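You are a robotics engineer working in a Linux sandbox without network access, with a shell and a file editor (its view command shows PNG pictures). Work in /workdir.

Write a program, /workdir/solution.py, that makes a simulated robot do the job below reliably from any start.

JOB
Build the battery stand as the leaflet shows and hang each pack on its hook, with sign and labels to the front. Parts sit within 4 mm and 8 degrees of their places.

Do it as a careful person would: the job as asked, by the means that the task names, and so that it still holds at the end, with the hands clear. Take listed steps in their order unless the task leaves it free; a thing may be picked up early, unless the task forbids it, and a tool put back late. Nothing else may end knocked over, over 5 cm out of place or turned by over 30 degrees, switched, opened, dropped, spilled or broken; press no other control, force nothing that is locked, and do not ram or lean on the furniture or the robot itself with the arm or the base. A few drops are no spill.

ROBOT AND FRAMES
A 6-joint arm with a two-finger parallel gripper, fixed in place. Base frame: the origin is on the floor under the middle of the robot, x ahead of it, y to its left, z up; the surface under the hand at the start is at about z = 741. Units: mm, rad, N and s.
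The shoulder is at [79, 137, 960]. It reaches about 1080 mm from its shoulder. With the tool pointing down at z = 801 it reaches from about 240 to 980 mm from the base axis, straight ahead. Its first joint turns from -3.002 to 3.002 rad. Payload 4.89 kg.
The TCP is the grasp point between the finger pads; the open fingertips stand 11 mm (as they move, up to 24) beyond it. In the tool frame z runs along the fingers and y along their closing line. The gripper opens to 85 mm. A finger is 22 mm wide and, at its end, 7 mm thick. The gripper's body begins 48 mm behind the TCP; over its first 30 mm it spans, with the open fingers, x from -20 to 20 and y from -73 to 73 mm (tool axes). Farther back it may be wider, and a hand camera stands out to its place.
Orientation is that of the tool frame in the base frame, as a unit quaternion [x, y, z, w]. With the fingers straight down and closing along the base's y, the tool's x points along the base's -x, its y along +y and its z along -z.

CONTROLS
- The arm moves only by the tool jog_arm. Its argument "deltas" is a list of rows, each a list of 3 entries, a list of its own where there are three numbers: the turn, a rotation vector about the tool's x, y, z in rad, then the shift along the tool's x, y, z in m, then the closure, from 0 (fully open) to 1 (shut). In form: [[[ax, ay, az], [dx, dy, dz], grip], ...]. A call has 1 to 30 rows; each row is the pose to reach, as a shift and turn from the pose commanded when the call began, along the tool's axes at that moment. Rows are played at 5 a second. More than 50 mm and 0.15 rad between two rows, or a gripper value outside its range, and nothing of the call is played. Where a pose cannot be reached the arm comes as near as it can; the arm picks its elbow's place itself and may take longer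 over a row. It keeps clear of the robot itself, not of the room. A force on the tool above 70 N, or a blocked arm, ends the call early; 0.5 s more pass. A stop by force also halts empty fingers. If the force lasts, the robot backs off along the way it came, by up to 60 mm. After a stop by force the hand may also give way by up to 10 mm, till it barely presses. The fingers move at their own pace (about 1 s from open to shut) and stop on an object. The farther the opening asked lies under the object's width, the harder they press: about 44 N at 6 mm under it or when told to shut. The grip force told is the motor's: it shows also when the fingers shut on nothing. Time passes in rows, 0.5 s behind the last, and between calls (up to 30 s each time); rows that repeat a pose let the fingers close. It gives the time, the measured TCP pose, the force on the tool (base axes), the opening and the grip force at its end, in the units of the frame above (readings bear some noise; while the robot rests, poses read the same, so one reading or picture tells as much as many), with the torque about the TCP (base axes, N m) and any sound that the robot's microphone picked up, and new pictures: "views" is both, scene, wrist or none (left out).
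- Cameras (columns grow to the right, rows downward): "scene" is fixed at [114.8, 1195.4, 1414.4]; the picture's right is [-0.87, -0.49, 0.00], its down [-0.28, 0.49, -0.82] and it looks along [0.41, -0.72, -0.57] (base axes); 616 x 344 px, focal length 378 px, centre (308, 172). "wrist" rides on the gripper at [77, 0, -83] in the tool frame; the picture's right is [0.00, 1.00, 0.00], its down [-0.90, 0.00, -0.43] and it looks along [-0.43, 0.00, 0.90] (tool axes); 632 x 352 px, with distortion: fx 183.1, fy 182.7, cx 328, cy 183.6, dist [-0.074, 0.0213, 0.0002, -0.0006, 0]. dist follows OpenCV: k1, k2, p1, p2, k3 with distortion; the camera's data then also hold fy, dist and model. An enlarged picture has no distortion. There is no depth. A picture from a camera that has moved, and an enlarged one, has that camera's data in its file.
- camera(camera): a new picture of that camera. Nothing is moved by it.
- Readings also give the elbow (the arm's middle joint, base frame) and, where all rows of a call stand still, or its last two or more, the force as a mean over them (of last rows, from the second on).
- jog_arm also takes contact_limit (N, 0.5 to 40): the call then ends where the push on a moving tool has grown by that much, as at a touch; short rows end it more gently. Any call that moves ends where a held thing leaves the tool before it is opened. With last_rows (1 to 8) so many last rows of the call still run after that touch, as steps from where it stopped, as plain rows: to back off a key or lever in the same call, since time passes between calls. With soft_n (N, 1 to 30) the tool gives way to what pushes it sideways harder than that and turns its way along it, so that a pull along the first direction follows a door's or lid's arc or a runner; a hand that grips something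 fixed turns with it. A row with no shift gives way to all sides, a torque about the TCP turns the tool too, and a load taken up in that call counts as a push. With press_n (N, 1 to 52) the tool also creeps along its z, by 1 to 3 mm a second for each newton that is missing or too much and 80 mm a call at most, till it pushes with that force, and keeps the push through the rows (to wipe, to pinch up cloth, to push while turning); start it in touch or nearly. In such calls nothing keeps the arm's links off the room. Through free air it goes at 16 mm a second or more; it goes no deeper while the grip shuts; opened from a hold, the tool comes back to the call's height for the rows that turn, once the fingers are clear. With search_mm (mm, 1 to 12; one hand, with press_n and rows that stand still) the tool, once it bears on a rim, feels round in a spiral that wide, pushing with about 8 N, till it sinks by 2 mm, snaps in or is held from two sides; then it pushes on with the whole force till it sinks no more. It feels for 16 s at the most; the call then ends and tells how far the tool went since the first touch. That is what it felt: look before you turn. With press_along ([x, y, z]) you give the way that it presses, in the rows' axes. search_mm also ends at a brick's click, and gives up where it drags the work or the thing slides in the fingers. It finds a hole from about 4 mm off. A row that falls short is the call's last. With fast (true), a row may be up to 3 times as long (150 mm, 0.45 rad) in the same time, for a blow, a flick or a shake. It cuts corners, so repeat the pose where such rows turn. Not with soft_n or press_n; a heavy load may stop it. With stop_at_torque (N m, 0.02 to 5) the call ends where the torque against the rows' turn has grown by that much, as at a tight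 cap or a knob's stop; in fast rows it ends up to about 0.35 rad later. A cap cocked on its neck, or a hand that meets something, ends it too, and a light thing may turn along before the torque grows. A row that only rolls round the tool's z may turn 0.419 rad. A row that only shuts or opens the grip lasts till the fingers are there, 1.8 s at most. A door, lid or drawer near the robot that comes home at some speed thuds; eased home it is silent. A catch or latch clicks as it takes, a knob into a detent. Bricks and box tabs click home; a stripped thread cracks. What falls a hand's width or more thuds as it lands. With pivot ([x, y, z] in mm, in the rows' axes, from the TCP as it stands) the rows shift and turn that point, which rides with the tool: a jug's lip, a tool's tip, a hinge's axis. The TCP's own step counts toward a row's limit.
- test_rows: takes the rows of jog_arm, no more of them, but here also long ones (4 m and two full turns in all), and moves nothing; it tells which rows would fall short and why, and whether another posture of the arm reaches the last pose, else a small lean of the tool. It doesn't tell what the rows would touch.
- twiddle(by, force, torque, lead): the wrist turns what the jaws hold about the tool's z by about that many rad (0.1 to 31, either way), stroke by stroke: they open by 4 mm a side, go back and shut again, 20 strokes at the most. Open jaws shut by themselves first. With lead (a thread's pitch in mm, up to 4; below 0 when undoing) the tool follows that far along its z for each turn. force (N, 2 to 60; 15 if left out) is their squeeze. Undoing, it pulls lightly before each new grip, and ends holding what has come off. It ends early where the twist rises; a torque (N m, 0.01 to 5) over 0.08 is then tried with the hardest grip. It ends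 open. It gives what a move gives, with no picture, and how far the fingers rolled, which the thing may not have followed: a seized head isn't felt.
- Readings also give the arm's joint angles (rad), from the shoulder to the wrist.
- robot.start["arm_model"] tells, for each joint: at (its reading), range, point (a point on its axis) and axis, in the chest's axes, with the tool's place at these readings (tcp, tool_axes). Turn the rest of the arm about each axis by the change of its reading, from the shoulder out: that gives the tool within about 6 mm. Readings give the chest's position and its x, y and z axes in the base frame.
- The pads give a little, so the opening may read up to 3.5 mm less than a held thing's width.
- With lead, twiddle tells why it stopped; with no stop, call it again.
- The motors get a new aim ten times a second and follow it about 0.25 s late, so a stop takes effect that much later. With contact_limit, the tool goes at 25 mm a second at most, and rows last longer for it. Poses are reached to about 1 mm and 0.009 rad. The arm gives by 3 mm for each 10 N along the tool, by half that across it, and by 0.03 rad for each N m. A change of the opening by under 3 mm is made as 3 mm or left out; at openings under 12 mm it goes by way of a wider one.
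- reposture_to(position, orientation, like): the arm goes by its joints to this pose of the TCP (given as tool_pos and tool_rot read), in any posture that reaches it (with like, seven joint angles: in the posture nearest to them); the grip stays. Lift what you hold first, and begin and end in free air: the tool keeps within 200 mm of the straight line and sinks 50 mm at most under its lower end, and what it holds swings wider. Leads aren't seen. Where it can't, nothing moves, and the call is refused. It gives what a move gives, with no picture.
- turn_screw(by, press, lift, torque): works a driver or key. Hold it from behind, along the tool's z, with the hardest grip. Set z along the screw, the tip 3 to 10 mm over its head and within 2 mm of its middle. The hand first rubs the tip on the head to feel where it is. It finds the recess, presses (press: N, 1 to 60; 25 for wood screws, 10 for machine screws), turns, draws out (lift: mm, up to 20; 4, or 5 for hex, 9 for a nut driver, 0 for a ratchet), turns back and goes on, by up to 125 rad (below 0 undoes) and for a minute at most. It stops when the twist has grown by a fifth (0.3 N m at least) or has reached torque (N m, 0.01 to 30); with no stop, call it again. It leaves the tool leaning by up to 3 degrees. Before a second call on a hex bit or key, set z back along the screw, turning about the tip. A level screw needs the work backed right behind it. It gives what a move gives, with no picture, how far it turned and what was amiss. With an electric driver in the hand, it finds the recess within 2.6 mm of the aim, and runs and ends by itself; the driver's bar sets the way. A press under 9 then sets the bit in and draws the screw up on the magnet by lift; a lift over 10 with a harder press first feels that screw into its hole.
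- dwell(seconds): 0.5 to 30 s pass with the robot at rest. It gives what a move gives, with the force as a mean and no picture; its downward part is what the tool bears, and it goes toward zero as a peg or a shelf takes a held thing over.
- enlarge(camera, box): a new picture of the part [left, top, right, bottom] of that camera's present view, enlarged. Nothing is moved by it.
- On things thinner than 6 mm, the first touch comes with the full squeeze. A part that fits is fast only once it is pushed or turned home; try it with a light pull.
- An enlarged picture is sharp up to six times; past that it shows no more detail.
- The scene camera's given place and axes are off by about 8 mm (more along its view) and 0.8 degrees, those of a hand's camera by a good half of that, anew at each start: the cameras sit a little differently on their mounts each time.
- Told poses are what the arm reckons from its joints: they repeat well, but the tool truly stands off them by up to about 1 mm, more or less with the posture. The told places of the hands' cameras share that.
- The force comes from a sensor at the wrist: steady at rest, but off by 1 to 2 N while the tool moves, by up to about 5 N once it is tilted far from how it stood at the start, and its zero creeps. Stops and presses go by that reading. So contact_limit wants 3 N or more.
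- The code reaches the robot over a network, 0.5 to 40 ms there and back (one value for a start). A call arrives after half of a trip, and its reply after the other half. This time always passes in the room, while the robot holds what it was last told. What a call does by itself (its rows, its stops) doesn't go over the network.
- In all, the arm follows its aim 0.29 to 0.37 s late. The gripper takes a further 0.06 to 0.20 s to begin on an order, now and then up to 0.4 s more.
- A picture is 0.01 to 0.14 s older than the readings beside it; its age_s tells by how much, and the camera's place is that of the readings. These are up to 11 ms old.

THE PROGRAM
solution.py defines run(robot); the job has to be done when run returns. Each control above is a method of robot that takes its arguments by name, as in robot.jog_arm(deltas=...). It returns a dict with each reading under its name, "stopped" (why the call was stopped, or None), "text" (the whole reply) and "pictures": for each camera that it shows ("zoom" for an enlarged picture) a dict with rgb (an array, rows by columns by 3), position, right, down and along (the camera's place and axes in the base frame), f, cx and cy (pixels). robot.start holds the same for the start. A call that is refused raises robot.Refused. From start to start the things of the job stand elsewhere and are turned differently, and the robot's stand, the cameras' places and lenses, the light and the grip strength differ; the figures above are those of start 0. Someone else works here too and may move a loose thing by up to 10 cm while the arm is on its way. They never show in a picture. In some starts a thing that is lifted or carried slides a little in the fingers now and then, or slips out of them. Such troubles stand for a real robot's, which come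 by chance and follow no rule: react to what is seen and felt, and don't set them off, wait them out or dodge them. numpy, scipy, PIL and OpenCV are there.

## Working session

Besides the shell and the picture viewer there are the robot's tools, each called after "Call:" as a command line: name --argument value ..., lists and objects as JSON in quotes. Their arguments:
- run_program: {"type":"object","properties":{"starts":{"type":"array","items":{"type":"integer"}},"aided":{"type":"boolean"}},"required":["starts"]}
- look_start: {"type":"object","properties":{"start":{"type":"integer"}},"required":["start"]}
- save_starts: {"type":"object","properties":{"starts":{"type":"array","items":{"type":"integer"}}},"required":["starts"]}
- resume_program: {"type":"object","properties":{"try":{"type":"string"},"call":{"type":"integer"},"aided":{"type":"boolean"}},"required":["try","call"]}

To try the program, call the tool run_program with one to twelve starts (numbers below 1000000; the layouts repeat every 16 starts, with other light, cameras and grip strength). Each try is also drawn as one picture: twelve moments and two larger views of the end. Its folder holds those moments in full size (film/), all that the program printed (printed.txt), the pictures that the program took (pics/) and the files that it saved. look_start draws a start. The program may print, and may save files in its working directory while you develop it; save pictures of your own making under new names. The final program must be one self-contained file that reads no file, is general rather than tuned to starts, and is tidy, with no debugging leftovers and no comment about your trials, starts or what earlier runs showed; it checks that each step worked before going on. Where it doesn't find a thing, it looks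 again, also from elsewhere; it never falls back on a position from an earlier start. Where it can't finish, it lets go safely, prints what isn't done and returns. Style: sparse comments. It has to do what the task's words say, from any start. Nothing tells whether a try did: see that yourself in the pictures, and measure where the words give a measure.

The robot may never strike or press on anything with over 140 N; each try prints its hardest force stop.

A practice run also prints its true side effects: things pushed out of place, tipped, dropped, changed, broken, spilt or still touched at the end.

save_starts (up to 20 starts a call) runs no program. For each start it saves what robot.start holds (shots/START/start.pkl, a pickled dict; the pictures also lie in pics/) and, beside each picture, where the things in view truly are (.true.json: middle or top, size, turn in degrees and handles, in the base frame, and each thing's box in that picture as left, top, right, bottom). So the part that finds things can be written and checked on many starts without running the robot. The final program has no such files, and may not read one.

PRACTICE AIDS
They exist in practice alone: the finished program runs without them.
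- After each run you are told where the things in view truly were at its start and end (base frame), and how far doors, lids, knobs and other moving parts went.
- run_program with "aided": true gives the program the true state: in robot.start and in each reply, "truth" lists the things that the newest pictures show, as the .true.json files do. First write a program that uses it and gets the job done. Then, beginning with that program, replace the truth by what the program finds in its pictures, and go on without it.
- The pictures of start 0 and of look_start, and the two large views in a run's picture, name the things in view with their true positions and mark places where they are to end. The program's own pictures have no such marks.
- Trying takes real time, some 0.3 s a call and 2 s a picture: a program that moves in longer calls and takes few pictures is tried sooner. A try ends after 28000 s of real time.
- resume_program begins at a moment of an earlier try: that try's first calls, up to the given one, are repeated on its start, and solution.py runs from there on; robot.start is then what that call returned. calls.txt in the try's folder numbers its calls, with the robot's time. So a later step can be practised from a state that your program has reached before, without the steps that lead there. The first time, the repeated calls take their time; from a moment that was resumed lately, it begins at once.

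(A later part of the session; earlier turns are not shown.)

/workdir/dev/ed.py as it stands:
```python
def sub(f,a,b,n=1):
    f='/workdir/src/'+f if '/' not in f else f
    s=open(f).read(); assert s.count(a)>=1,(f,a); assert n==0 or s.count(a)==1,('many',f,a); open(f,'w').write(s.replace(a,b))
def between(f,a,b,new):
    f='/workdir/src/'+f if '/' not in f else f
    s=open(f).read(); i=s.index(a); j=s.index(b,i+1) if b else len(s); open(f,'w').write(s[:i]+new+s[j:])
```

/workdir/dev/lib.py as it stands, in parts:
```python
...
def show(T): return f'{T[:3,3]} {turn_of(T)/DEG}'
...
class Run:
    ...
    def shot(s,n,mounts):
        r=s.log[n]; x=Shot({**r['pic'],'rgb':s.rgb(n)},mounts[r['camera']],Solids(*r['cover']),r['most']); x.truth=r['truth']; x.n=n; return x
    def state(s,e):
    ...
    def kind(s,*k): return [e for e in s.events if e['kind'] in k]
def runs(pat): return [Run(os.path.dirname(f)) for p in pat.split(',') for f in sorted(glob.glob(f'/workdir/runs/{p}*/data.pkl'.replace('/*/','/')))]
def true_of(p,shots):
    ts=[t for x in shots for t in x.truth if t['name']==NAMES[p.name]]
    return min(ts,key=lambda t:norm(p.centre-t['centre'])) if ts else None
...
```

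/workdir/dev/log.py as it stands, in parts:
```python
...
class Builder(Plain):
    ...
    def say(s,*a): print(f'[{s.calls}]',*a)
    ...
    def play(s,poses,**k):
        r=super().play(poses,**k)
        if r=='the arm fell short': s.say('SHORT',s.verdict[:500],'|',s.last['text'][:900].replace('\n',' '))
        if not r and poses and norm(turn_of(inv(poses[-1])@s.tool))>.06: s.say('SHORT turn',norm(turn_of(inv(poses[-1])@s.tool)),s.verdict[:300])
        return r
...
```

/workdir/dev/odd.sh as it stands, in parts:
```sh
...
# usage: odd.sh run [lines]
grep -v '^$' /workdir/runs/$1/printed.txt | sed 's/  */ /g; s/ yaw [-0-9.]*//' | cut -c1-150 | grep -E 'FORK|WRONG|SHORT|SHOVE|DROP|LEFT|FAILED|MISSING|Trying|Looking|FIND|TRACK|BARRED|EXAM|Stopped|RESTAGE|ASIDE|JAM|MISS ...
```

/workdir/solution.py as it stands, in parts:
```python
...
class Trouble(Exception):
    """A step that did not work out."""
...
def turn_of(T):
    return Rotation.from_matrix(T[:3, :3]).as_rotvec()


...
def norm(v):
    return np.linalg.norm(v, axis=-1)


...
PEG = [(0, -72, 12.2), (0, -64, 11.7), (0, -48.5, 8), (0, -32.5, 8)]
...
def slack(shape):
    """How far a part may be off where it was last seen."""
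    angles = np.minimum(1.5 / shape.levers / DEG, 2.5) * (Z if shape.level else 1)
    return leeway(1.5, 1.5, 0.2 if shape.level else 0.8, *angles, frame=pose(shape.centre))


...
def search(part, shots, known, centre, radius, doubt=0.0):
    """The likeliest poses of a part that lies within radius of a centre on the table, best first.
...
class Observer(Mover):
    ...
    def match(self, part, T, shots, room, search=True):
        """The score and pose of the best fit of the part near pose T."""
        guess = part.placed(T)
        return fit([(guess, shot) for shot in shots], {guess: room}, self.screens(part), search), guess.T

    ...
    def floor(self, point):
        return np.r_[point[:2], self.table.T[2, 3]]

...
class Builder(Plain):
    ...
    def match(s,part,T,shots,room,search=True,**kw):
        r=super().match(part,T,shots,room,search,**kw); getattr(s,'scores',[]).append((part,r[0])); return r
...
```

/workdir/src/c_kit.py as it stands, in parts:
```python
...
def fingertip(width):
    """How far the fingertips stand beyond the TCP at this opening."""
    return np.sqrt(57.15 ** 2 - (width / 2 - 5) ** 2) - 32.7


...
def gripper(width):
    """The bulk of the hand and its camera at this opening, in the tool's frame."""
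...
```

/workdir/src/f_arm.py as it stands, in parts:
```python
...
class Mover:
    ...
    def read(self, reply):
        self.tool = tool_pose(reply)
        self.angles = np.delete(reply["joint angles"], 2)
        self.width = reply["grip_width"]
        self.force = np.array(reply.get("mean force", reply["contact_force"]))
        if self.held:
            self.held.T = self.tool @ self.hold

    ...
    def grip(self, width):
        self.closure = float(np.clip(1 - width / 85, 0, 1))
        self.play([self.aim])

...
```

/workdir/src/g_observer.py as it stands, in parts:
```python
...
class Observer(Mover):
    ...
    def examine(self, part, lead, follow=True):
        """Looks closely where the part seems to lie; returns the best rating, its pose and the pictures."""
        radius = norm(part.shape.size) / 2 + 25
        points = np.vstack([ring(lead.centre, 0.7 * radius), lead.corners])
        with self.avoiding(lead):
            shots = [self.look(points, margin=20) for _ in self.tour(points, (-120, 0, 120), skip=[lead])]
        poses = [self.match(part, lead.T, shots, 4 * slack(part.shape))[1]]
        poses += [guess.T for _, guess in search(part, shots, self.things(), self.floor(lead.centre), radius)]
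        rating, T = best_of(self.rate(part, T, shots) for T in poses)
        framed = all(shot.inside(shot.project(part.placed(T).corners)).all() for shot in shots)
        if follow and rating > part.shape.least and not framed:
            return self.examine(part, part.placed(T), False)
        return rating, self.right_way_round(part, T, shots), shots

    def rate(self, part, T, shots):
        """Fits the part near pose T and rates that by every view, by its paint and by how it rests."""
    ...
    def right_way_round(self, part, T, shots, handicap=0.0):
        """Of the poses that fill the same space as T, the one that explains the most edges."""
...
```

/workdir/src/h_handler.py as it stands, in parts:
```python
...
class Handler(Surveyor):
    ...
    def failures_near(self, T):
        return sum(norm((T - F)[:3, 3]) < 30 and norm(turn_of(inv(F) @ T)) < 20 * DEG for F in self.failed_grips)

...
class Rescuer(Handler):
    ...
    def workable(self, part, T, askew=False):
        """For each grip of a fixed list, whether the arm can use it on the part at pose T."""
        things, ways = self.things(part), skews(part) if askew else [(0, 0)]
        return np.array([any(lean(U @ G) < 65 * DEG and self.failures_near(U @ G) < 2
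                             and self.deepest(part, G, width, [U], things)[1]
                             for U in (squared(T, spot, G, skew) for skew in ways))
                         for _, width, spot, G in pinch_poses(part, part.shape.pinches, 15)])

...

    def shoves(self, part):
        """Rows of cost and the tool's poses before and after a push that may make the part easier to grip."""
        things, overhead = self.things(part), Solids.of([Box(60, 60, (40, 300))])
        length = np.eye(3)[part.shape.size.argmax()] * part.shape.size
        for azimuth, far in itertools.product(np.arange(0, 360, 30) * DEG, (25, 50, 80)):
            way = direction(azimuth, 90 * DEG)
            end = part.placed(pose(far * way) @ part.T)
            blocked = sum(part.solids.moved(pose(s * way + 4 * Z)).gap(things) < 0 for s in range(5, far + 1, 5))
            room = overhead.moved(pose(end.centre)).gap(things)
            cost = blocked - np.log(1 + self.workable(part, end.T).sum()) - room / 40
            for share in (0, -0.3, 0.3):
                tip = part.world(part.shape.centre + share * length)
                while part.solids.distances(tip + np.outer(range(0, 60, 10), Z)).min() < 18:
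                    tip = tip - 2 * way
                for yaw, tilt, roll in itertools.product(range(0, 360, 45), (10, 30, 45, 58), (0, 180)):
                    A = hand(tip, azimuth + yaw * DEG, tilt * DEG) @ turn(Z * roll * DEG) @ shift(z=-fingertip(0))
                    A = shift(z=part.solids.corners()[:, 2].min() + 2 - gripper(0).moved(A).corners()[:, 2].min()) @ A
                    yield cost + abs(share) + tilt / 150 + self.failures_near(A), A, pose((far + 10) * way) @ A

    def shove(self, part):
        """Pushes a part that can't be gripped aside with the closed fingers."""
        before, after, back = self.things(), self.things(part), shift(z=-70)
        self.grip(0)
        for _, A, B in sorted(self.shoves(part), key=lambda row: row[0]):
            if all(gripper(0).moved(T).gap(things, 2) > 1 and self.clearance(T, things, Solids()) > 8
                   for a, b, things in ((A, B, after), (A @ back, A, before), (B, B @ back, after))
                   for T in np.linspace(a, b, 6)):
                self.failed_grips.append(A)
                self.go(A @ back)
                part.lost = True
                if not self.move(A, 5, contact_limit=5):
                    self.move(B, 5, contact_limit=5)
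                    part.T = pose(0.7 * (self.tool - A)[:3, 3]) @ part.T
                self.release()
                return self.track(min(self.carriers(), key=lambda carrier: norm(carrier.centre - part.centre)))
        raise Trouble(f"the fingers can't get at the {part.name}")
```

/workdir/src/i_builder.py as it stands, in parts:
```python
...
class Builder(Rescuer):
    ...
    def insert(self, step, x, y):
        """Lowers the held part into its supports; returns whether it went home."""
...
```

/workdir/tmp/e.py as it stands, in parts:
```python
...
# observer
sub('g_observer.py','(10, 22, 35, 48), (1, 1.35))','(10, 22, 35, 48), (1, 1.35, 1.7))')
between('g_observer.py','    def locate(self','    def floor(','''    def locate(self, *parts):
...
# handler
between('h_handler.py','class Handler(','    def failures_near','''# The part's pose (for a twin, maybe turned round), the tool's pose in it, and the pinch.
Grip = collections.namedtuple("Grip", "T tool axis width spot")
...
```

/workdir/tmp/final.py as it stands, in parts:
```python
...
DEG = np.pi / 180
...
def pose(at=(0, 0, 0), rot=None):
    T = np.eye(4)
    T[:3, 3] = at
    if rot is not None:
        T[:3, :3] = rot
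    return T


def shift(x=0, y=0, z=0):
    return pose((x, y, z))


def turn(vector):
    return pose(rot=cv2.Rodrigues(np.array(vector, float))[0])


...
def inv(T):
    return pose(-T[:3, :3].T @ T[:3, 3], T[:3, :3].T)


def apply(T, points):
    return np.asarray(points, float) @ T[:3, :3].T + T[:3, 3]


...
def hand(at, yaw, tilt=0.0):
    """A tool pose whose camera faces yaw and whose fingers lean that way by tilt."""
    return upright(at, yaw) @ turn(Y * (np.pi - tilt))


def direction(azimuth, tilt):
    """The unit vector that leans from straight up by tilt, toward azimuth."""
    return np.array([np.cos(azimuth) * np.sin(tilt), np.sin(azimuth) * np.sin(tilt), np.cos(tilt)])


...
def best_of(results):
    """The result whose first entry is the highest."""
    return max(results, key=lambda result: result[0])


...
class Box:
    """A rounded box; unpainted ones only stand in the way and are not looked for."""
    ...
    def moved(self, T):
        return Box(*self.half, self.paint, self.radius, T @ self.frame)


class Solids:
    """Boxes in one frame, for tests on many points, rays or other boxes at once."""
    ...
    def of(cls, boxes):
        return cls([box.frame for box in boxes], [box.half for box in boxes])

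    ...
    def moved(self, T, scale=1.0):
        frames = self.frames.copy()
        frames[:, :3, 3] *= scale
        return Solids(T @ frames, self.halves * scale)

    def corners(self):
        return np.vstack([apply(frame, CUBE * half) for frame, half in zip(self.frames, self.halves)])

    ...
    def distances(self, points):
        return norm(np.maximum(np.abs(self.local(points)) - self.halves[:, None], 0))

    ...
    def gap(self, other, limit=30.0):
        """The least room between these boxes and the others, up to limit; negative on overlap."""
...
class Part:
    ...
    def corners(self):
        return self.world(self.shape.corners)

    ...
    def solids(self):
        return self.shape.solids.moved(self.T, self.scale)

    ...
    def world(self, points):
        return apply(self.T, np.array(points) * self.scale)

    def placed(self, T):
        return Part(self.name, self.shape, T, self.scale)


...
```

View /workdir/tmp/a.png

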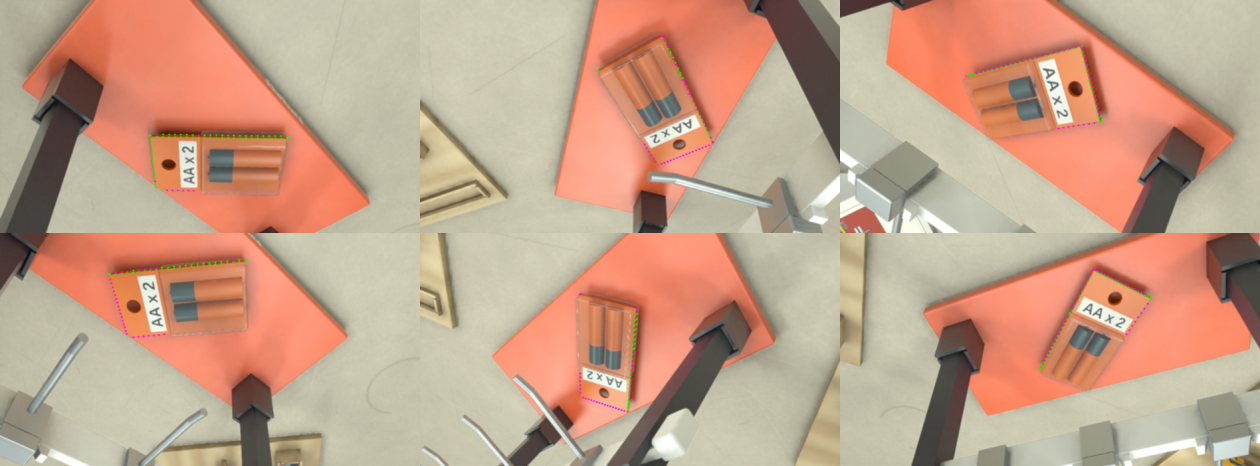

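```bash
cd /workdir && python - <<'E'
import sys; sys.path.insert(0,'dev')
from ed import *
sub('g_observer.py','''        rating, T = best_of(self.rate(part, T, shots) for T in poses)
''','''        fits = sorted((self.rate(part, T, shots) for T in poses), key=lambda row: -row[0])
        rating, T = best_of(self.rate(part, self.right_way_round(part, T, shots), shots) for _, T in fits[:3])
''')
sub('g_observer.py','''        return rating, self.right_way_round(part, T, shots), shots
''','''        return rating, T, shots
''')
between('h_handler.py','    def shoves(','    def shove(','''    def shoves(self, part):
        """Rows of cost and the tool's poses before and after a push that may make the part easier to grip."""
        things, overhead = self.things(part), Solids.of([Box(60, 60, (40, 300))])
        length = np.eye(3)[part.shape.size.argmax()] * part.shape.size
        heights = part.solids.corners()[:, 2]
        level = heights.min() + np.clip(0.3 * np.ptp(heights), 2, 5)
        for azimuth, far in itertools.product(np.arange(0, 360, 30) * DEG, (25, 50, 80)):
            way = direction(azimuth, 90 * DEG)
            end = part.placed(pose(far * way) @ part.T)
            blocked = sum(part.solids.moved(pose(s * way + 4 * Z)).gap(things) < 0 for s in range(5, far + 1, 5))
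            room = overhead.moved(pose(end.centre)).gap(things)
            cost = blocked - np.log(1 + self.workable(part, end.T).sum()) - room / 40
            for share in (0, -0.3, 0.3):
                tip = part.world(part.shape.centre + share * length)
                while part.solids.distances(tip + np.outer(range(0, 60, 10), Z)).min() < 18:
                    tip = tip - 2 * way
                for yaw, tilt, roll in itertools.product(range(0, 360, 45), (10, 30, 45, 58), (0, 180)):
                    tip[2] = level + 7 * np.sin(tilt * DEG)
                    A = hand(tip, azimuth + yaw * DEG, tilt * DEG) @ turn(Z * roll * DEG) @ shift(z=-fingertip(0))
                    yield cost + abs(share) + tilt / 150 + self.failures_near(A), A, pose((far + 10) * way) @ A

''')
E
cat dev/t_exam2.py; cat > tmp/t.py <<'E'
exec(open('/workdir/dev/lib.py').read())
R=Run('047_start3010')
for e in R.kind('restage')[:1]:
    B=R.state(e); p=B.parts[e['index']]; foot=next(q for q in B.parts if q.name=='foot'); F=inv(foot.T)
    print('pack in foot',show(F@p.T),apply(F,p.centre),'axis',(F@p.T)[:3,2],'low',p.solids.corners()[:,2].min()-foot.T[2,3])
    B.grip=lambda w:None; B.release=lambda:None; B.track=lambda c:None
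    P=p.placed(p.T)
    def move(T,*a,**k):
        print(' move tip',apply(F@T,Z*fingertip(0)),'z',(F@T)[:3,2],'x',(F@T)[:3,0],'gap',gripper(0).moved(T).gap(P.solids)); B.tool=T
    B.move=move
    for _ in range(3): t=time.time(); p.T=P.T; p.lost=False; B.shove(p); print(time.time()-t)
E
python tmp/t.py; nproc
```

```text
__name__='x'; exec(open('/workdir/dev/t_col.py').read())
LV=dict(orange=1.2,yellow=2.7,green=.9,blue=1,black=-28.3,white=12.7,steel=-3.2)
L=pickle.load(open('tmp/ex1.pkl','rb'))+pickle.load(open('tmp/ex2.pkl','rb')); Rs={}; key=None
for r in L:
    R=Rs.get(r['d']) or Rs.setdefault(r['d'],Run(r['d']))
    if key!=(r['d'],r['k']): key=(r['d'],r['k']); e=R.events[r['k']]; B=R.state(e); shots=[B.look() for _ in range(3)]; sc=B.parts[e['index']].scale
    g=Part(r['name'],SH[r['name']],r['T'],sc); paint=g.shape.paints[0]
    c=cols(g,shots,B.screens(g)); r['col']=(tint(c,paint)>LV[paint]).mean() if len(c) else 0
    r['gap']=g.solids.gap(B.things(B.table)); r['touch']=g.solids.gap(B.things())
    r['vis']=np.mean([Edges(g,s,g.solids+B.screens(g)+s.cover).count/len(g.shape.points) for s in shots])
    r['min']=min(merit([(g,s)],B.screens(g),1.) for s in shots)
    r['mark']=markings(g,shots,B.screens(g))
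for n in sorted({r['name'] for r in L}):
    print(n)
    f=lambda r:'   %s %3d err %3.0f score %.2f min %.2f merit %.2f col %.2f gap %5.1f touch %5.1f vis %.2f'%(r['run'],r['k'],r['err'],r['score'],r['min'],r['merit'],r['col'],r['gap'],r['touch'],r['vis'])
    best={}
    for r in sorted([r for r in L if r['name']==n and r['wanted'] and r['err']<4],key=lambda r:r['score']): best[r['run'],r['k']]=r
    for r in best.values(): print('+',f(r))
    best={}
    for r in sorted([r for r in L if r['name']==n and r['err']>25 and r['gap']>-3 and r['col']>.3 and r['touch']<6],key=lambda r:r['score']): best[r['run'],r['k']]=r
    for r in sorted(best.values(),key=lambda r:-r['score'])[:5]: print('-',f(r))
pack in foot [-32.55 -30.61  19.91] [-84.6   33.86 -33.91] [-1.39  2.34 20.41] axis [0.69 0.73 0.01] low 11.9339902303401
 move tip [ 13.53 -43.28  21.86] z [-0.22  0.67 -0.71] x [ 0.22 -0.67 -0.71] gap 11.802632169065078
 move tip [-5.11 13.75 21.86] z [-0.22  0.67 -0.71] x [ 0.22 -0.67 -0.71] gap -11.497005907327866
3.7975680828094482
 move tip [26.39 65.17 21.86] z [ 0.39 -0.59 -0.71] x [-0.39  0.59 -0.71] gap 12.303778580563396
 move tip [14.02  6.46 21.86] z [ 0.39 -0.59 -0.71] x [-0.39  0.59 -0.71] gap -7.636891123365341
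3.7328670024871826
 move tip [65.15 24.09 21.86] z [-0.22  0.67 -0.71] x [ 0.22 -0.67 -0.71] gap 11.675021827424342
 move tip [ 8.12  5.45 21.86] z [-0.22  0.67 -0.71] x [ 0.22 -0.67 -0.71] gap -11.425199475549928
4.440162420272827
2
```

```bash
cd /workdir && cat > dev/t_exam3.py <<'E'
exec(open('/workdir/dev/lib.py').read())
n=0
for R in runs('027,028,029,030,032,033,034,035'):
    for e in R.kind('examine')[:5]:
        try:
            B=R.state(e); p=B.parts[e['index']]; lead=p.placed(e['lead']); shots=[B.shot(e['first']+k) for k in range(3)]
        except Exception as x: continue
        t=true_of(p,shots)
        if t is None: continue
        radius=norm(p.shape.size)/2+25
        poses=[B.match(p,lead.T,shots,4*slack(p.shape))[1]]+[g.T for _,g in search(p,shots,B.things(),B.floor(lead.centre),radius)]
        fits=sorted((B.rate(p,T,shots) for T in poses),key=lambda r:-r[0]); t0=time.process_time()
        re=[B.rate(p,B.right_way_round(p,T,shots),shots) for _,T in fits[:3]]; r,T=best_of(re)
        def err(T):
            g=p.placed(T); t=true_of(g,shots); return '%4.0f %4.0f'%(norm(g.centre-t['centre']),abs(np.arccos(np.clip(T[2,2],-1,1))/DEG-t['tilt']))
        print(R.name,e['call'],'%-12s'%p.name,'least %.2f old %.2f'%(p.shape.least,fits[0][0]),err(re[0][1]),'new %.2f'%r,err(T),'turn %3.0f'%(norm(turn_of(inv(T)@re[0][1]))/DEG),'%.0fs'%(time.process_time()-t0),flush=True)
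E
(OMP_NUM_THREADS=1 timeout 2400 python dev/t_exam3.py > tmp/exam3.txt 2>&1 &) ; python dev/mkresume.py 045_start3010 376 3010 'orange pack' > solution.py
```

```text
(no output)
```

Call:
resume_program --try "044_start3010" --call 380 --aided true

```text
start 3010: the program ran to its end; ended at 1564 s after 412 calls; force stops 0; side effects: none; picture: runs/048_start3010/film.png
truly, at the start (base frame, mm): stand foot middle [546.0, 248.0, 756.0], turned 132.0 degrees; forked post middle [690.0, 582.0, 826.0], turned -98.0 degrees; forked post middle [677.0, 484.0, 826.0], turned -98.0 degrees; cross bar middle [588.0, 397.0, 745.0], turned 175.0 degrees; header sign middle [625.0, 541.0, 773.0], turned -98.0 degrees; display hook middle [534.0, 35.0, 767.0], turned -88.0 degrees; battery pack middle [630.0, -39.0, 785.0], turned -88.0 degrees; display hook middle [536.0, -42.0, 767.0], turned -88.0 degrees; battery pack middle [632.0, -116.0, 785.0], turned -88.0 degrees; display hook middle [538.0, -118.0, 767.0], turned -88.0 degrees; battery pack middle [628.0, 38.0, 785.0], turned -88.0 degrees; hook and battery board middle [576.0, -41.0, 752.0], turned -88.0 degrees
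truly, at the end (base frame, mm): stand foot middle [546.0, 248.0, 756.0], turned 132.0 degrees; forked post middle [591.0, 156.0, 830.0], turned 132.0 degrees; forked post middle [459.0, 302.0, 830.0], turned -48.0 degrees; cross bar middle [525.0, 229.0, 892.0], turned 132.0 degrees; header sign middle [625.0, 541.0, 773.0], turned -98.0 degrees; display hook middle [583.0, 204.0, 892.0], turned 132.0 degrees; battery pack middle [586.0, 208.0, 848.0], turned 132.0 degrees; display hook middle [545.0, 246.0, 892.0], turned 132.0 degrees; battery pack middle [629.0, -116.0, 785.0], turned -89.0 degrees; display hook middle [507.0, 289.0, 893.0], turned 132.0 degrees; battery pack middle [626.0, 38.0, 785.0], turned -89.0 degrees; hook and battery board middle [573.0, -40.0, 752.0], turned -89.0 degrees
```

```bash
cd /workdir; grep -v '^$' runs/048_start3010/printed.txt | sed 's/  */ /g; s/ yaw [-0-9.]*//' | cut -c1-130 | grep -vE 'measure hook|spot|^END|confirm hook' | head -50; wc -l tmp/exam3.txt; awk '{print}' tmp/exam3.txt | head -5
```

```text
[1] ===== orange pack 1 t 612.7
[7] FIND orange pack [627.1 245. 854.4]
[27] EXAMINE orange pack [775.6 349.4 763.2] 0.02 [770. 393.7 793.7][ 58.8 89.7 -90.7] ERR [-131.8 171. -119.5] tilt 91.9/90 BIG
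[38] EXAMINE orange pack [793.3 331.7 735.1] 0.00 [757.2 284.5 769.5][-84.4 -45.5 -51.2] ERR [116.2 172.6 101.4] tilt 91.6/90 BIG
[57] EXAMINE orange pack [577.6 247.9 743.4] 0.56 [592.1 245.4 749.8][-69.7 -67.4 68.7] ERR [ 0.7 0.6 -0.8] tilt 89.3/90
[77] EXAMINE orange pack [582.1 588.6 760.1] -0.01 [588.7 658.1 761.3][ 33.7 115. -118.2] ERR [ 10.3 -14.5 -368.7] tilt 90.2/90 BI
[97] EXAMINE orange pack [ 640.2 -115.9 737.3] -0.13 [ 639. -160.3 732.8][-86.6 -0.1 -0.7] ERR [ 9.9 49.6 -1.9] tilt 86.6/0 BIG
[106] EXAMINE orange pack [638.5 -59.7 739. ] -0.15 [ 638.9 -102. 735.4][ -1.9 -125.8 -124.9] ERR [-12.5 -48.9 59.5] tilt 90.4/0 B
[106] RESTAGE orange pack [-0. -1. 0.] [ 7.5 -50.9 17.9]
[106] SHOVE orange pack
[127] TRACK foot [0. 0. 0.][0. 0. 0.] ERR [-0.4 -2.1 -1.4] tilt 0.0/0 BIG
[127] LEFT [-0. -1. 0.] [-16.2 -16.5 18.2]
[127] ===== orange pack 2 t 906.7
[133] FIND orange pack [583. 267.3 750.8]
[143] EXAMINE orange pack [583. 267.3 750.8] 0.56 [631.1 251.3 750.4][-73.8 -60.8 60.2] ERR [ 0.6 0.4 -0.6] tilt 89.8/90
[163] EXAMINE orange pack [586.2 260.5 751.4] 0.57 [631. 250.8 749.9][-74.4 -59.4 61.5] ERR [ 0.3 0.4 -0.6] tilt 89.2/90
[163] RESTAGE orange pack [-0. -1. 0.] [ -9.4 -12.4 18.1]
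[163] take orange pack [ 3.9 -16.2 25.2][-48.3 -65.1 -67.4] lean 21 open 61
[167] confirm orange pack 0.55 [-0.2 -0.3 -0.3][-0.6 0. 0.5] ERR [ 0.1 0.6 -0.9] tilt 89.8/90
[173] closed 49.2
[173] took 49.2 35.9 [-0.2 -0.3 2.6]
[176] regauge orange pack [ 0.1 2.2 -0. ][0. 0. 0.] ERR [-0.4 2.7 -0.7] tilt 89.3/90 BIG w 49.2 36.1 0.7s
[181] regauge orange pack [ 0.3 -5.3 0.1][-0.1 0.1 0. ] ERR [-0.8 -5.4 -0.6] tilt 90.3/90 BIG w 48.0 32.2 0.7s
[184] lower left 9.3 [0.3 0.5 0.6] [-0.06, 0.04, 0.03] JAM
[187] LEFT [-0. -1. -0.] [ 472.9 -203.6 15.5]
[187] ===== orange pack 3 t 1052.4
[200] measure orange pack 0.44 [-1.5 -1.4 0.7][-6.4 1.8 -0.1] ERR [ 0. -5.2 -1.5] tilt 96.6/90 BIG mark 0.87
[200] RESTAGE orange pack [-0. -1. -0.1] [ 473.3 -203.9 11.8]
[200] take orange pack [ 0. -8.9 36.4][-95.8 95.8 47.3] lean 44 open 61
[204] confirm orange pack 0.66 [0.4 0.4 1.3][-0.7 -0.8 0.4] ERR [-0.3 -4.3 -0.3] tilt 97.3/90 BIG
[212] closed 46.3
[212] took 46.3 36.4 [-2.1 3.5 3.5]
[215] regauge orange pack [ 0.1 10.4 0.9][ 7.1 -0.1 0. ] ERR [-0.7 0.6 0.6] tilt 90.2/90 w 46.3 35.8 0.6s
[219] STOPPED stopped in row 4: the held thing left the tool; the commanded pose is now the measured one [0.8 4.5 0.1]
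Trying again: the orange pack slipped out of the fingers.
[222] ===== orange pack 4 t 1140.5
[228] FIND orange pack [411.7 693. 811.4]
[248] EXAMINE orange pack [481.2 698. 738.3] 0.92 [436.8 687.4 739. ][-75.2 59.6 -59.2] ERR [-0.8 0.2 0.1] tilt 90.2/90
[248] RESTAGE orange pack [-0. -1. -0.] [-436.5 -155. 6.3]
[248] take orange pack [ 0. -15.7 49.3][-69.3 69.3 69.3] lean 0 open 61
[252] confirm orange pack 0.80 [0.2 0.4 0.2][ 0.4 0. -0.4] ERR [-0.7 0.2 0.3] tilt 89.8/90
[258] closed 47.3
[258] took 47.3 36.1 [-0.1 0.8 0.4]
[261] regauge orange pack [ 0.2 -0. 0.1][ 0. -0.1 -0. ] ERR [-0.7 1.1 0.9] tilt 89.8/90 w 47.3 35.9 0.4s
[265] regauge orange pack [-0.2 -0.1 0. ][-0. -0.1 0. ] ERR [-0.2 0.8 0.5] tilt 90.0/90 w 47.3 36.0 0.4s
[267] lower left 0.1 [0.4 1.5 0.9] [-0.2, 0.07, 0.01] 
[270] LEFT [ 0. -1. 0.] [-425.5 -223.2 6.4]
[270] ===== orange pack 5 t 1261.7
[282] measure orange pack 0.83 [ 0.5 -0.2 -0.2][-0.1 -0.1 0.3] ERR [ 1.1 -0. -0.2] tilt 90.1/90 mark 0.84
[282] RESTAGE orange pack [-0. -1. -0.] [-425.9 -222.9 6.5]
35 tmp/exam3.txt
027/40 78 post         least 0.35 old 0.75    1    0 new 0.75    1    0 turn   0 4s
027/40 156 post         least 0.35 old 0.56    1    0 new 0.56    1    0 turn   0 4s
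027/42 122 post         least 0.35 old 0.70    1    0 new 0.70    1    0 turn   0 4s
027/42 330 hook         least 0.30 old 0.39    1    1 new 0.39    1    1 turn   0 2s
027/42 635 sign         least 0.42 old 0.69    1    0 new 0.70    1    0 turn   0 4s
```

```bash
cd /workdir && grep -v '^$' runs/048_start3010/printed.txt | sed 's/  */ /g; s/ yaw [-0-9.]*//' | cut -c1-130 | sed -n '/^\[282\] REST/,$p' | grep -E 'REST|LEFT|take|Trying|check|built' ; sleep 420; cat tmp/exam3.txt | sed 's/cross bar/bar/; s/ pack/_pack/' | awk '{d=$11-$7; if (d>0.04||d<-0.04||$15>10&&$7>$5&&$3!="post"&&$3!="bar"||($8<4)!=($12<4)||($9<10)!=($13<10)&&$7>$5) print}'; wc -l tmp/exam3.txt
```

```text
[282] RESTAGE orange pack [-0. -1. -0.] [-425.9 -222.9 6.5]
[282] take orange pack [ 0. -14.8 60.7][-95.8 95.8 47.3] lean 38 open 61
Trying again: the orange pack slipped out of the fingers.
[325] RESTAGE orange pack [-0. -1. -0.] [-225.1 -205.2 6.7]
[325] take orange pack [ 0. -14.8 60.7][-95.8 95.8 47.3] lean 38 open 61
[348] LEFT [ 0. -0. 1.] [-426. -222.7 43.9]
[361] take orange pack [-14.7 0. 96.1][-179.6 0. 11.8] lean 8 open 17
[409] check orange pack True [0.2 0.5 0.9]
The stand is built and the packs hang on their hooks.
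027/65 245 hook         least 0.30 old 0.23  327   78 new 0.19  327   78 turn   0 2s
027/65 255 hook         least 0.30 old 0.22  328   58 new 0.28  328   58 turn   0 2s
35 tmp/exam3.txt
```

```bash
cd /workdir && pgrep -af t_exam3; tail -2 tmp/exam3.txt; ls runs/*/data.pkl | cut -d/ -f2 | cut -d_ -f1 | uniq -c | tr '\n' ' '; df -h /workdir | tail -1
```

```text
027/68 118 post         least 0.35 old 0.56    1    0 new 0.56    1    0 turn 180 4s
027/68 485 blue pack    least 0.42 old 0.86    1    1 new 0.86    1    1 turn   0 2s
      4 007       1 008       1 011       7 012       2 013      11 014      12 017      12 020      12 021      12 023      11 024      12 025      12 026      12 027      12 031       8 037       6 042       4 043       1 045       1 047       1 048 /dev/vda        252G   15G   67G  19% /
```

```bash
cd /workdir && mkdir -p keep/src048 && cp src/*.py keep/src048/ && cat > dev/drop2.py <<'E'


Logged=Builder
class Builder(Logged):
    def __init__(s,robot):
        super().__init__(robot); s.rng=np.random.default_rng(int(robot.start['pictures']['scene']['rgb'].sum())+SEED)
        s.when={k:s.rng.choice(['go','late'],p=[.35,.65]) for k in s.rng.choice(10,NDROP,replace=False,p=np.array(W)/sum(W)).tolist()}
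    def due(s,kind):
        k=next((k for k,st in enumerate(s.steps) if st.part is s.held),None)
        return s.when.get(k)==kind and s.when.pop(k)
    def drop(s):
        p=s.held; s.say('DROP',p.name,apply(inv(s.foot.T),p.centre)); s.held=None; p.lost=True
        s.grip(s.width+8); s.play([s.aim]*3); s.grip(0)
        raise Trouble(f"the {p.name} slipped out of the fingers")
    def go(s,B,route=None):
        if s.due('go'):
            route=route or s.route(B)
            if route: s.play(route[:1+int(len(route)*s.rng.uniform(.1,.95))]); s.drop()
        super().go(B,route)
    def insert(s,step,x,y):
        if s.due('late'): s.move(shift(*s.rng.normal(0,7,2))@s.aim,10); s.drop()
        return super().insert(step,x,y)
    def hang(s,step,x,z):
        if s.due('late'): s.move(step.place(PEG[0])@inv(s.hold),5); s.drop()
        return super().hang(step,x,z)
SEED=21; NDROP=3; W=[.7,.7,.7,1,1,1,3,2,2,1.3]
E
cat src/*.py dev/log.py dev/drop2.py > solution.py; python -c "import solution"
```

```text
(no output)
```

Call:
run_program --starts '[400,401,402,403,404,405,406,407]' --aided true

```text
start 400: the program ran to its end; ended at 1270 s after 783 calls; force stops 0; side effects: none; picture: runs/049_start400/film.png
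truly, at the start (base frame, mm): stand foot middle [438.0, 508.0, 764.0], turned 0.0 degrees; forked post middle [546.0, 773.0, 831.0], turned -91.0 degrees; forked post middle [545.0, 679.0, 831.0], turned -91.0 degrees; cross bar middle [431.0, 728.0, 761.0], turned -91.0 degrees; header sign middle [489.0, 727.0, 780.0], turned -91.0 degrees; display hook middle [485.0, 250.0, 774.0], turned -86.0 degrees; battery pack middle [581.0, 184.0, 792.0], turned -86.0 degrees; display hook middle [491.0, 177.0, 774.0], turned -86.0 degrees; battery pack middle [587.0, 110.0, 792.0], turned -86.0 degrees; display hook middle [496.0, 103.0, 774.0], turned -86.0 degrees; battery pack middle [576.0, 257.0, 792.0], turned -86.0 degrees; hook and battery board middle [529.0, 180.0, 760.0], turned -86.0 degrees
truly, at the end (base frame, mm): stand foot middle [438.0, 508.0, 764.0], turned 0.0 degrees; forked post middle [344.0, 536.0, 835.0], turned 180.0 degrees; forked post middle [533.0, 536.0, 835.0], turned 180.0 degrees; cross bar middle [439.0, 536.0, 894.0], turned 180.0 degrees; header sign middle [438.0, 535.0, 934.0], turned 0.0 degrees; display hook middle [384.0, 511.0, 895.0], turned 0.0 degrees; battery pack middle [384.0, 506.0, 853.0], turned 0.0 degrees; display hook middle [439.0, 511.0, 895.0], turned 0.0 degrees; battery pack middle [439.0, 507.0, 853.0], turned 0.0 degrees; display hook middle [494.0, 510.0, 895.0], turned 0.0 degrees; battery pack middle [494.0, 507.0, 853.0], turned 0.0 degrees

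start 401: the program ran to its end; ended at 1548 s after 897 calls; force stops 0; side effects: none; picture: runs/049_start401/film.png
truly, at the start (base frame, mm): stand foot middle [496.0, 434.0, 760.0], turned -50.0 degrees; forked post middle [671.0, 748.0, 828.0], turned -101.0 degrees; forked post middle [652.0, 652.0, 828.0], turned -101.0 degrees; cross bar middle [545.0, 723.0, 756.0], turned -101.0 degrees; header sign middle [604.0, 711.0, 776.0], turned -101.0 degrees; display hook middle [540.0, 246.0, 770.0], turned -94.0 degrees; battery pack middle [629.0, 165.0, 788.0], turned -94.0 degrees; display hook middle [535.0, 170.0, 770.0], turned -94.0 degrees; battery pack middle [624.0, 89.0, 788.0], turned -94.0 degrees; display hook middle [530.0, 94.0, 770.0], turned -94.0 degrees; battery pack middle [633.0, 240.0, 788.0], turned -94.0 degrees
truly, at the end (base frame, mm): stand foot middle [496.0, 434.0, 760.0], turned -50.0 degrees; forked post middle [580.0, 377.0, 832.0], turned -50.0 degrees; forked post middle [455.0, 527.0, 832.0], turned -50.0 degrees; cross bar middle [517.0, 451.0, 894.0], turned -50.0 degrees; header sign middle [516.0, 450.0, 935.0], turned -50.0 degrees; display hook middle [461.0, 478.0, 894.0], turned -50.0 degrees; battery pack middle [458.0, 475.0, 850.0], turned -50.0 degrees; display hook middle [497.0, 435.0, 894.0], turned -50.0 degrees; battery pack middle [493.0, 432.0, 850.0], turned -52.0 degrees; display hook middle [533.0, 391.0, 894.0], turned -50.0 degrees; battery pack middle [529.0, 388.0, 850.0], turned -50.0 degrees

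start 402: the program ran to its end; ended at 5748 s after 2453 calls; force stops 0; side effects: none; picture: runs/049_start402/film.png
truly, at the start (base frame, mm): stand foot middle [546.0, 248.0, 756.0], turned 132.0 degrees; forked post middle [690.0, 582.0, 826.0], turned -98.0 degrees; forked post middle [677.0, 484.0, 826.0], turned -98.0 degrees; cross bar middle [588.0, 397.0, 745.0], turned 175.0 degrees; header sign middle [625.0, 541.0, 773.0], turned -98.0 degrees; display hook middle [534.0, 35.0, 767.0], turned -88.0 degrees; battery pack middle [630.0, -39.0, 785.0], turned -88.0 degrees; display hook middle [536.0, -42.0, 767.0], turned -88.0 degrees; battery pack middle [632.0, -116.0, 785.0], turned -88.0 degrees; display hook middle [538.0, -118.0, 767.0], turned -88.0 degrees; battery pack middle [628.0, 38.0, 785.0], turned -88.0 degrees; hook and battery board middle [576.0, -41.0, 752.0], turned -88.0 degrees
truly, at the end (base frame, mm): stand foot middle [546.0, 248.0, 756.0], turned 132.0 degrees; forked post middle [590.0, 155.0, 830.0], turned 132.0 degrees; forked post middle [458.0, 302.0, 830.0], turned -48.0 degrees; cross bar middle [524.0, 229.0, 892.0], turned 132.0 degrees; header sign middle [625.0, 541.0, 773.0], turned -98.0 degrees; display hook middle [187.0, -103.0, 745.0], turned 55.0 degrees; battery pack middle [627.0, -38.0, 785.0], turned -88.0 degrees; display hook middle [532.0, -42.0, 766.0], turned -88.0 degrees; battery pack middle [631.0, -115.0, 785.0], turned -88.0 degrees; display hook middle [536.0, -119.0, 767.0], turned -88.0 degrees; battery pack middle [624.0, 38.0, 785.0], turned -88.0 degrees; hook and battery board middle [573.0, -41.0, 752.0], turned -88.0 degrees

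start 403: the program ran to its end; ended at 1633 s after 915 calls; force stops 0; side effects: none; picture: runs/049_start403/film.png
truly, at the start (base frame, mm): stand foot middle [565.0, 221.0, 754.0], turned 129.0 degrees; forked post middle [432.0, 561.0, 822.0], turned -47.0 degrees; forked post middle [498.0, 490.0, 822.0], turned -47.0 degrees; cross bar middle [379.0, 446.0, 751.0], turned -47.0 degrees; header sign middle [423.0, 486.0, 771.0], turned -47.0 degrees; display hook middle [731.0, 104.0, 765.0], turned -47.0 degrees; battery pack middle [850.0, 112.0, 782.0], turned -47.0 degrees; display hook middle [782.0, 49.0, 765.0], turned -47.0 degrees; battery pack middle [901.0, 57.0, 782.0], turned -47.0 degrees; battery pack middle [799.0, 167.0, 782.0], turned -47.0 degrees
truly, at the end (base frame, mm): stand foot middle [565.0, 221.0, 754.0], turned 129.0 degrees; forked post middle [604.0, 128.0, 826.0], turned -51.0 degrees; forked post middle [482.0, 277.0, 826.0], turned -51.0 degrees; cross bar middle [543.0, 203.0, 887.0], turned -51.0 degrees; header sign middle [544.0, 202.0, 928.0], turned 129.0 degrees; display hook middle [598.0, 176.0, 887.0], turned 129.0 degrees; battery pack middle [601.0, 179.0, 845.0], turned 130.0 degrees; display hook middle [563.0, 219.0, 887.0], turned 129.0 degrees; battery pack middle [567.0, 222.0, 845.0], turned 129.0 degrees; display hook middle [527.0, 262.0, 887.0], turned 129.0 degrees; battery pack middle [530.0, 265.0, 845.0], turned 129.0 degrees; hook and battery board middle [811.0, 76.0, 751.0], turned -47.0 degrees

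start 404: the program ran to its end; ended at 1118 s after 725 calls; force stops 0; side effects: none; picture: runs/049_start404/film.png
truly, at the start (base frame, mm): stand foot middle [412.0, 454.0, 766.0], turned -58.0 degrees; forked post middle [262.0, 787.0, 836.0], turned -47.0 degrees; forked post middle [330.0, 714.0, 836.0], turned -47.0 degrees; cross bar middle [207.0, 668.0, 762.0], turned -47.0 degrees; header sign middle [252.0, 710.0, 783.0], turned -47.0 degrees; display hook middle [594.0, 304.0, 776.0], turned -44.0 degrees; battery pack middle [716.0, 319.0, 795.0], turned -44.0 degrees; display hook middle [650.0, 250.0, 776.0], turned -44.0 degrees; battery pack middle [772.0, 265.0, 795.0], turned -44.0 degrees; display hook middle [705.0, 196.0, 776.0], turned -44.0 degrees; battery pack middle [660.0, 373.0, 795.0], turned -44.0 degrees; frame parts board middle [252.0, 710.0, 759.0], turned -47.0 degrees
truly, at the end (base frame, mm): stand foot middle [412.0, 454.0, 766.0], turned -58.0 degrees; forked post middle [490.0, 385.0, 840.0], turned -58.0 degrees; forked post middle [384.0, 553.0, 840.0], turned -58.0 degrees; cross bar middle [436.0, 469.0, 903.0], turned -58.0 degrees; header sign middle [435.0, 468.0, 945.0], turned -58.0 degrees; display hook middle [382.0, 504.0, 903.0], turned -58.0 degrees; battery pack middle [379.0, 502.0, 859.0], turned -57.0 degrees; display hook middle [413.0, 455.0, 903.0], turned -58.0 degrees; battery pack middle [409.0, 452.0, 859.0], turned -58.0 degrees; display hook middle [444.0, 406.0, 903.0], turned -58.0 degrees; battery pack middle [440.0, 403.0, 859.0], turned -58.0 degrees; hook and battery board middle [678.0, 280.0, 762.0], turned -44.0 degrees

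start 405: the program ran to its end; ended at 1375 s after 837 calls; force stops 0; side effects: none; picture: runs/049_start405/film.png
truly, at the start (base frame, mm): stand foot middle [529.0, 340.0, 756.0], turned 80.0 degrees; forked post middle [581.0, 674.0, 823.0], turned -87.0 degrees; forked post middle [587.0, 580.0, 823.0], turned -87.0 degrees; cross bar middle [469.0, 620.0, 753.0], turned -87.0 degrees; header sign middle [528.0, 624.0, 772.0], turned -87.0 degrees; display hook middle [500.0, 131.0, 766.0], turned -89.0 degrees; battery pack middle [593.0, 60.0, 783.0], turned -89.0 degrees; display hook middle [502.0, 58.0, 766.0], turned -89.0 degrees; battery pack middle [595.0, -14.0, 783.0], turned -89.0 degrees; display hook middle [504.0, -16.0, 766.0], turned -89.0 degrees; battery pack middle [591.0, 133.0, 783.0], turned -89.0 degrees
truly, at the end (base frame, mm): stand foot middle [529.0, 340.0, 756.0], turned 80.0 degrees; forked post middle [485.0, 252.0, 826.0], turned -100.0 degrees; forked post middle [517.0, 438.0, 826.0], turned -100.0 degrees; cross bar middle [501.0, 345.0, 886.0], turned -100.0 degrees; header sign middle [502.0, 344.0, 926.0], turned 80.0 degrees; display hook middle [517.0, 287.0, 887.0], turned 80.0 degrees; battery pack middle [521.0, 286.0, 845.0], turned 80.0 degrees; display hook middle [526.0, 341.0, 887.0], turned 80.0 degrees; battery pack middle [530.0, 340.0, 845.0], turned 80.0 degrees; display hook middle [535.0, 395.0, 887.0], turned 80.0 degrees; battery pack middle [539.0, 395.0, 845.0], turned 81.0 degrees; hook and battery board middle [541.0, 59.0, 752.0], turned -89.0 degrees

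start 406: the program ran to its end; ended at 1295 s after 795 calls; force stops 0; side effects: none; picture: runs/049_start406/film.png
truly, at the start (base frame, mm): stand foot middle [663.0, 211.0, 766.0], turned 23.0 degrees; forked post middle [792.0, 540.0, 835.0], turned -86.0 degrees; forked post middle [798.0, 443.0, 835.0], turned -86.0 degrees; cross bar middle [677.0, 484.0, 763.0], turned -86.0 degrees; header sign middle [737.0, 488.0, 783.0], turned -86.0 degrees; display hook middle [669.0, 6.0, 776.0], turned -94.0 degrees; battery pack middle [757.0, -76.0, 794.0], turned -94.0 degrees; display hook middle [664.0, -70.0, 776.0], turned -94.0 degrees; battery pack middle [752.0, -152.0, 794.0], turned -94.0 degrees; display hook middle [658.0, -145.0, 776.0], turned -94.0 degrees; battery pack middle [762.0, 0.0, 794.0], turned -94.0 degrees; hook and battery board middle [704.0, -72.0, 762.0], turned -94.0 degrees
truly, at the end (base frame, mm): stand foot middle [663.0, 211.0, 766.0], turned 23.0 degrees; forked post middle [562.0, 200.0, 839.0], turned -157.0 degrees; forked post middle [742.0, 275.0, 839.0], turned -157.0 degrees; cross bar middle [653.0, 237.0, 900.0], turned -157.0 degrees; header sign middle [652.0, 236.0, 941.0], turned 23.0 degrees; display hook middle [611.0, 192.0, 901.0], turned 23.0 degrees; battery pack middle [612.0, 186.0, 857.0], turned 23.0 degrees; display hook middle [662.0, 213.0, 901.0], turned 23.0 degrees; battery pack middle [664.0, 208.0, 857.0], turned 23.0 degrees; display hook middle [714.0, 235.0, 901.0], turned 23.0 degrees; battery pack middle [716.0, 231.0, 857.0], turned 23.0 degrees; hook and battery board middle [702.0, -72.0, 762.0], turned -94.0 degrees

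start 407: the program ran to its end; ended at 1435 s after 826 calls; force stops 0; side effects: none; picture: runs/049_start407/film.png
truly, at the start (base frame, mm): stand foot middle [603.0, 443.0, 754.0], turned 20.0 degrees; forked post middle [669.0, 737.0, 819.0], turned -87.0 degrees; forked post middle [674.0, 645.0, 819.0], turned -87.0 degrees; cross bar middle [559.0, 685.0, 750.0], turned -87.0 degrees; header sign middle [616.0, 688.0, 769.0], turned -87.0 degrees; display hook middle [586.0, 200.0, 764.0], turned -88.0 degrees; battery pack middle [678.0, 132.0, 781.0], turned -88.0 degrees; display hook middle [589.0, 128.0, 764.0], turned -88.0 degrees; battery pack middle [681.0, 59.0, 781.0], turned -88.0 degrees; display hook middle [592.0, 56.0, 764.0], turned -88.0 degrees; battery pack middle [675.0, 204.0, 781.0], turned -88.0 degrees
truly, at the end (base frame, mm): stand foot middle [603.0, 443.0, 754.0], turned 20.0 degrees; forked post middle [506.0, 437.0, 823.0], turned -160.0 degrees; forked post middle [681.0, 499.0, 823.0], turned -160.0 degrees; cross bar middle [594.0, 467.0, 881.0], turned -160.0 degrees; header sign middle [595.0, 466.0, 921.0], turned 20.0 degrees; display hook middle [552.0, 426.0, 882.0], turned 20.0 degrees; battery pack middle [553.0, 423.0, 840.0], turned 20.0 degrees; display hook middle [602.0, 444.0, 882.0], turned 20.0 degrees; battery pack middle [604.0, 439.0, 840.0], turned 19.0 degrees; display hook middle [654.0, 462.0, 882.0], turned 20.0 degrees; battery pack middle [655.0, 458.0, 840.0], turned 20.0 degrees; hook and battery board middle [626.0, 130.0, 750.0], turned -88.0 degrees
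```

```bash
cd /workdir && for s in 400 401 403 404 405 406 407; do echo "$s: $(grep -v '^$' runs/049_start$s/printed.txt | grep -oE 'DROP [a-z]+|SHOVE|RESTAGE|Trying again: the [a-z ]* (nowhere|won|caught)|Trying again: (some|there|the fingers)[a-z ]*|CRASH|Stopped|MISSED|JAM|ASIDE' | uniq -c | awk '{$1=($1>1?$1"x":"");printf "%s;",$0}') $(grep 'END header' runs/049_start$s/printed.txt | sed 's/.*\]//')"; done; grep -v '^$' runs/049_start402/printed.txt | sed 's/  */ /g; s/ yaw [-0-9.]*//' | cut -c1-130 | sed -n '/DROP hook/,$p' | grep -vE 'measure cross|spot|^END|VERDICT' | head -30
```

```text
400:  DROP hook; DROP orange; RESTAGE; DROP sign; RESTAGE;  1.3 2
401:  DROP hook;3x RESTAGE; DROP hook; DROP orange;2x RESTAGE;  3.7 2
403:  DROP hook; DROP orange; DROP blue;4x RESTAGE;  1.6 2
404:  DROP hook; RESTAGE; DROP orange; DROP green;  3.0 3
405:  DROP hook; RESTAGE; DROP hook; DROP green; RESTAGE;  1.2 2
406:  DROP post; RESTAGE; DROP cross; DROP blue; RESTAGE;2x JAM;  1.9 2
407:  DROP cross; RESTAGE; DROP orange; RESTAGE; DROP sign;  3.5 3
[292] DROP hook [-62.2 9.3 212. ]
[293] SOUND heard thud
Trying again: the hook slipped out of the fingers.
[297] ===== hook 2 t 498.5
[303] FIND hook [581.1 195.6 943.3]
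[312] EXAMINE hook [581.6 204.1 894. ] 0.15 [633.6 245.7 733. ][ -11.4 -0.3 -134.3] ERR [-278.4 -155.1 13.7] tilt 8.9/2 BIG
[332] EXAMINE hook [760.4 288.9 744.9] 0.09 [775.4 291.7 746.5][ 9.1 -19.5 79.4] ERR [ 340.7 -201.6 -141.8] tilt 19.8/2 BIG
[344] EXAMINE hook [785.7 285.6 770.4] 0.17 [754.3 299.6 731.3][ 13. -13.5 76.3] ERR [ 356.1 -167.9 -128.9] tilt 17.3/2 BIG
[375] EXAMINE hook [764.2 333.5 768.6] 0.18 [741.7 324. 755.6][-85.2 26.6 20.7] ERR [ 166.8 -101.5 394. ] tilt 88.6/2 BIG
[375] EXAMINE hook [801.3 277.7 747. ] 0.18 [741.7 324. 755.6][-85.2 26.6 20.7] ERR [ 166.8 -101.5 394. ] tilt 88.6/2 BIG
[386] EXAMINE hook [767.2 286.1 752.8] 0.10 [760.4 295.4 737. ][ 12.9 -11.2 78. ] ERR [ 355.6 -186.3 -107.8] tilt 15.8/2 BIG
[405] EXAMINE hook [803.1 709.7 773.1] 0.31 [768.2 654.9 760.4][-15.5 51.8 168.9] ERR [-235.9 -628.9 363.8] tilt 35.5/2 BIG
[425] EXAMINE hook [553.4 -17.7 765.1] 0.08 [623. -44.4 750. ][-87.6 -3.4 3.7] ERR [ 90.5 -10.6 3.5] tilt 87.6/2 BIG
[435] EXAMINE hook [607.2 -99.6 741.5] 0.23 [626.5 -61.9 793.3][ 98. 17.9 -15. ] ERR [77.9 35.2 29.3] tilt 99.2/2 BIG
[435] take hook [ 9.4 3.6 34.4][ 5.5 -141.7 16.1] lean 50 open 27
[440] confirm hook 0.26 [-0.2 -0.5 -0.5][-1. 0.4 0.2] ERR [-240.4 -634.5 351.2] tilt 34.7/2 BIG
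[446] closed 0.0
Trying again: the fingers missed the hook.
[448] ===== hook 3 t 859.9
[456] FIND hook [768.7 684.4 757. ]
[465] EXAMINE hook [768.7 684.4 757. ] 0.25 [769.9 659.5 757.3][ -6.7 48.6 170.4] ERR [-219.2 -641.8 362.6] tilt 32.1/2 BIG
[485] EXAMINE hook [776. 824.5 743.6] 0.17 [771.8 831.4 741.3][ 37.2 4.1 -92. ] ERR [-771. 50.2 -456. ] tilt 33.4/2 BIG
[496] EXAMINE hook [820.9 818. 746.1] 0.13 [794. 853.4 741. ][ 22.1 128.9 -113.5] ERR [-145.2 167.1 -887.6] tilt 97.8/2 BIG
[517] EXAMINE hook [760.6 286.2 741.9] 0.10 [788.2 294. 737. ][-59.6 -73.7 51.3] ERR [ 333.1 114.2 -206.9] tilt 90.6/2 BIG
[526] EXAMINE hook [789.7 281. 777.6] 0.16 [744.6 335.6 741.1][-94.3 23.9 18.2] ERR [ 169. -132.4 399.2] tilt 96.7/2 BIG
[546] EXAMINE hook [797.8 708. 769.1] 0.22 [766. 650.2 747.7][ 14.7 34.7 169.4] ERR [-132.6 -683.9 303.4] tilt 25.0/2 BIG
[557] EXAMINE hook [587.5 580.4 744.7] 0.08 [566.2 628.1 792. ][ 88.4 -17.1 4.9] ERR [ -49.7 12.6 -654.7] tilt 90.0/2 BIG
[578] EXAMINE hook [553.4 -16. 765.2] 0.12 [621.6 19.7 735.1][9.1 1.8 0.2] ERR [ 90.9 29.8 -23.5] tilt 9.2/2 BIG
[588] EXAMINE hook [666.8 5.1 747.6] 0.13 [651.9 50.8 748.7][11.4 20.7 7.5] ERR [132.1 49.3 25.7] tilt 23.6/2 BIG
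Trying again: the hook is nowhere to be seen.
```

```bash
cd /workdir && python - <<'E'
from PIL import Image
im=Image.open('runs/049_start402/film.png'); im.crop((0,610,1280,990)).save('tmp/a.png')
exec(open('/workdir/dev/lib.py').read())
R=Run('049_start402'); e=R.kind('find')[-1]; B=R.state(e); print(show(B.wall.T),apply(inv(B.wall.T),np.array([187,-103,745.])))
seen=[(r['call'],r['camera'],t['centre'],t['tilt']) for r in R.log for t in r['truth'] if t['name']=='display hook' and t['centre'][0]<400]
print(len(seen),seen[:3],seen[-1:])
E
```

```text
[601.1  250.72 730.12] [ -0.    -0.   -94.78] [ 386.98 -383.21   14.88]
638 [(300, 'wrist', [187.0, -103.0, 745.0], 180), (303, 'wrist', [187.0, -103.0, 745.0], 180), (306, 'wrist', [187.0, -103.0, 745.0], 180)] [(2447, 'wrist', [187.0, -103.0, 745.0], 180)]
```

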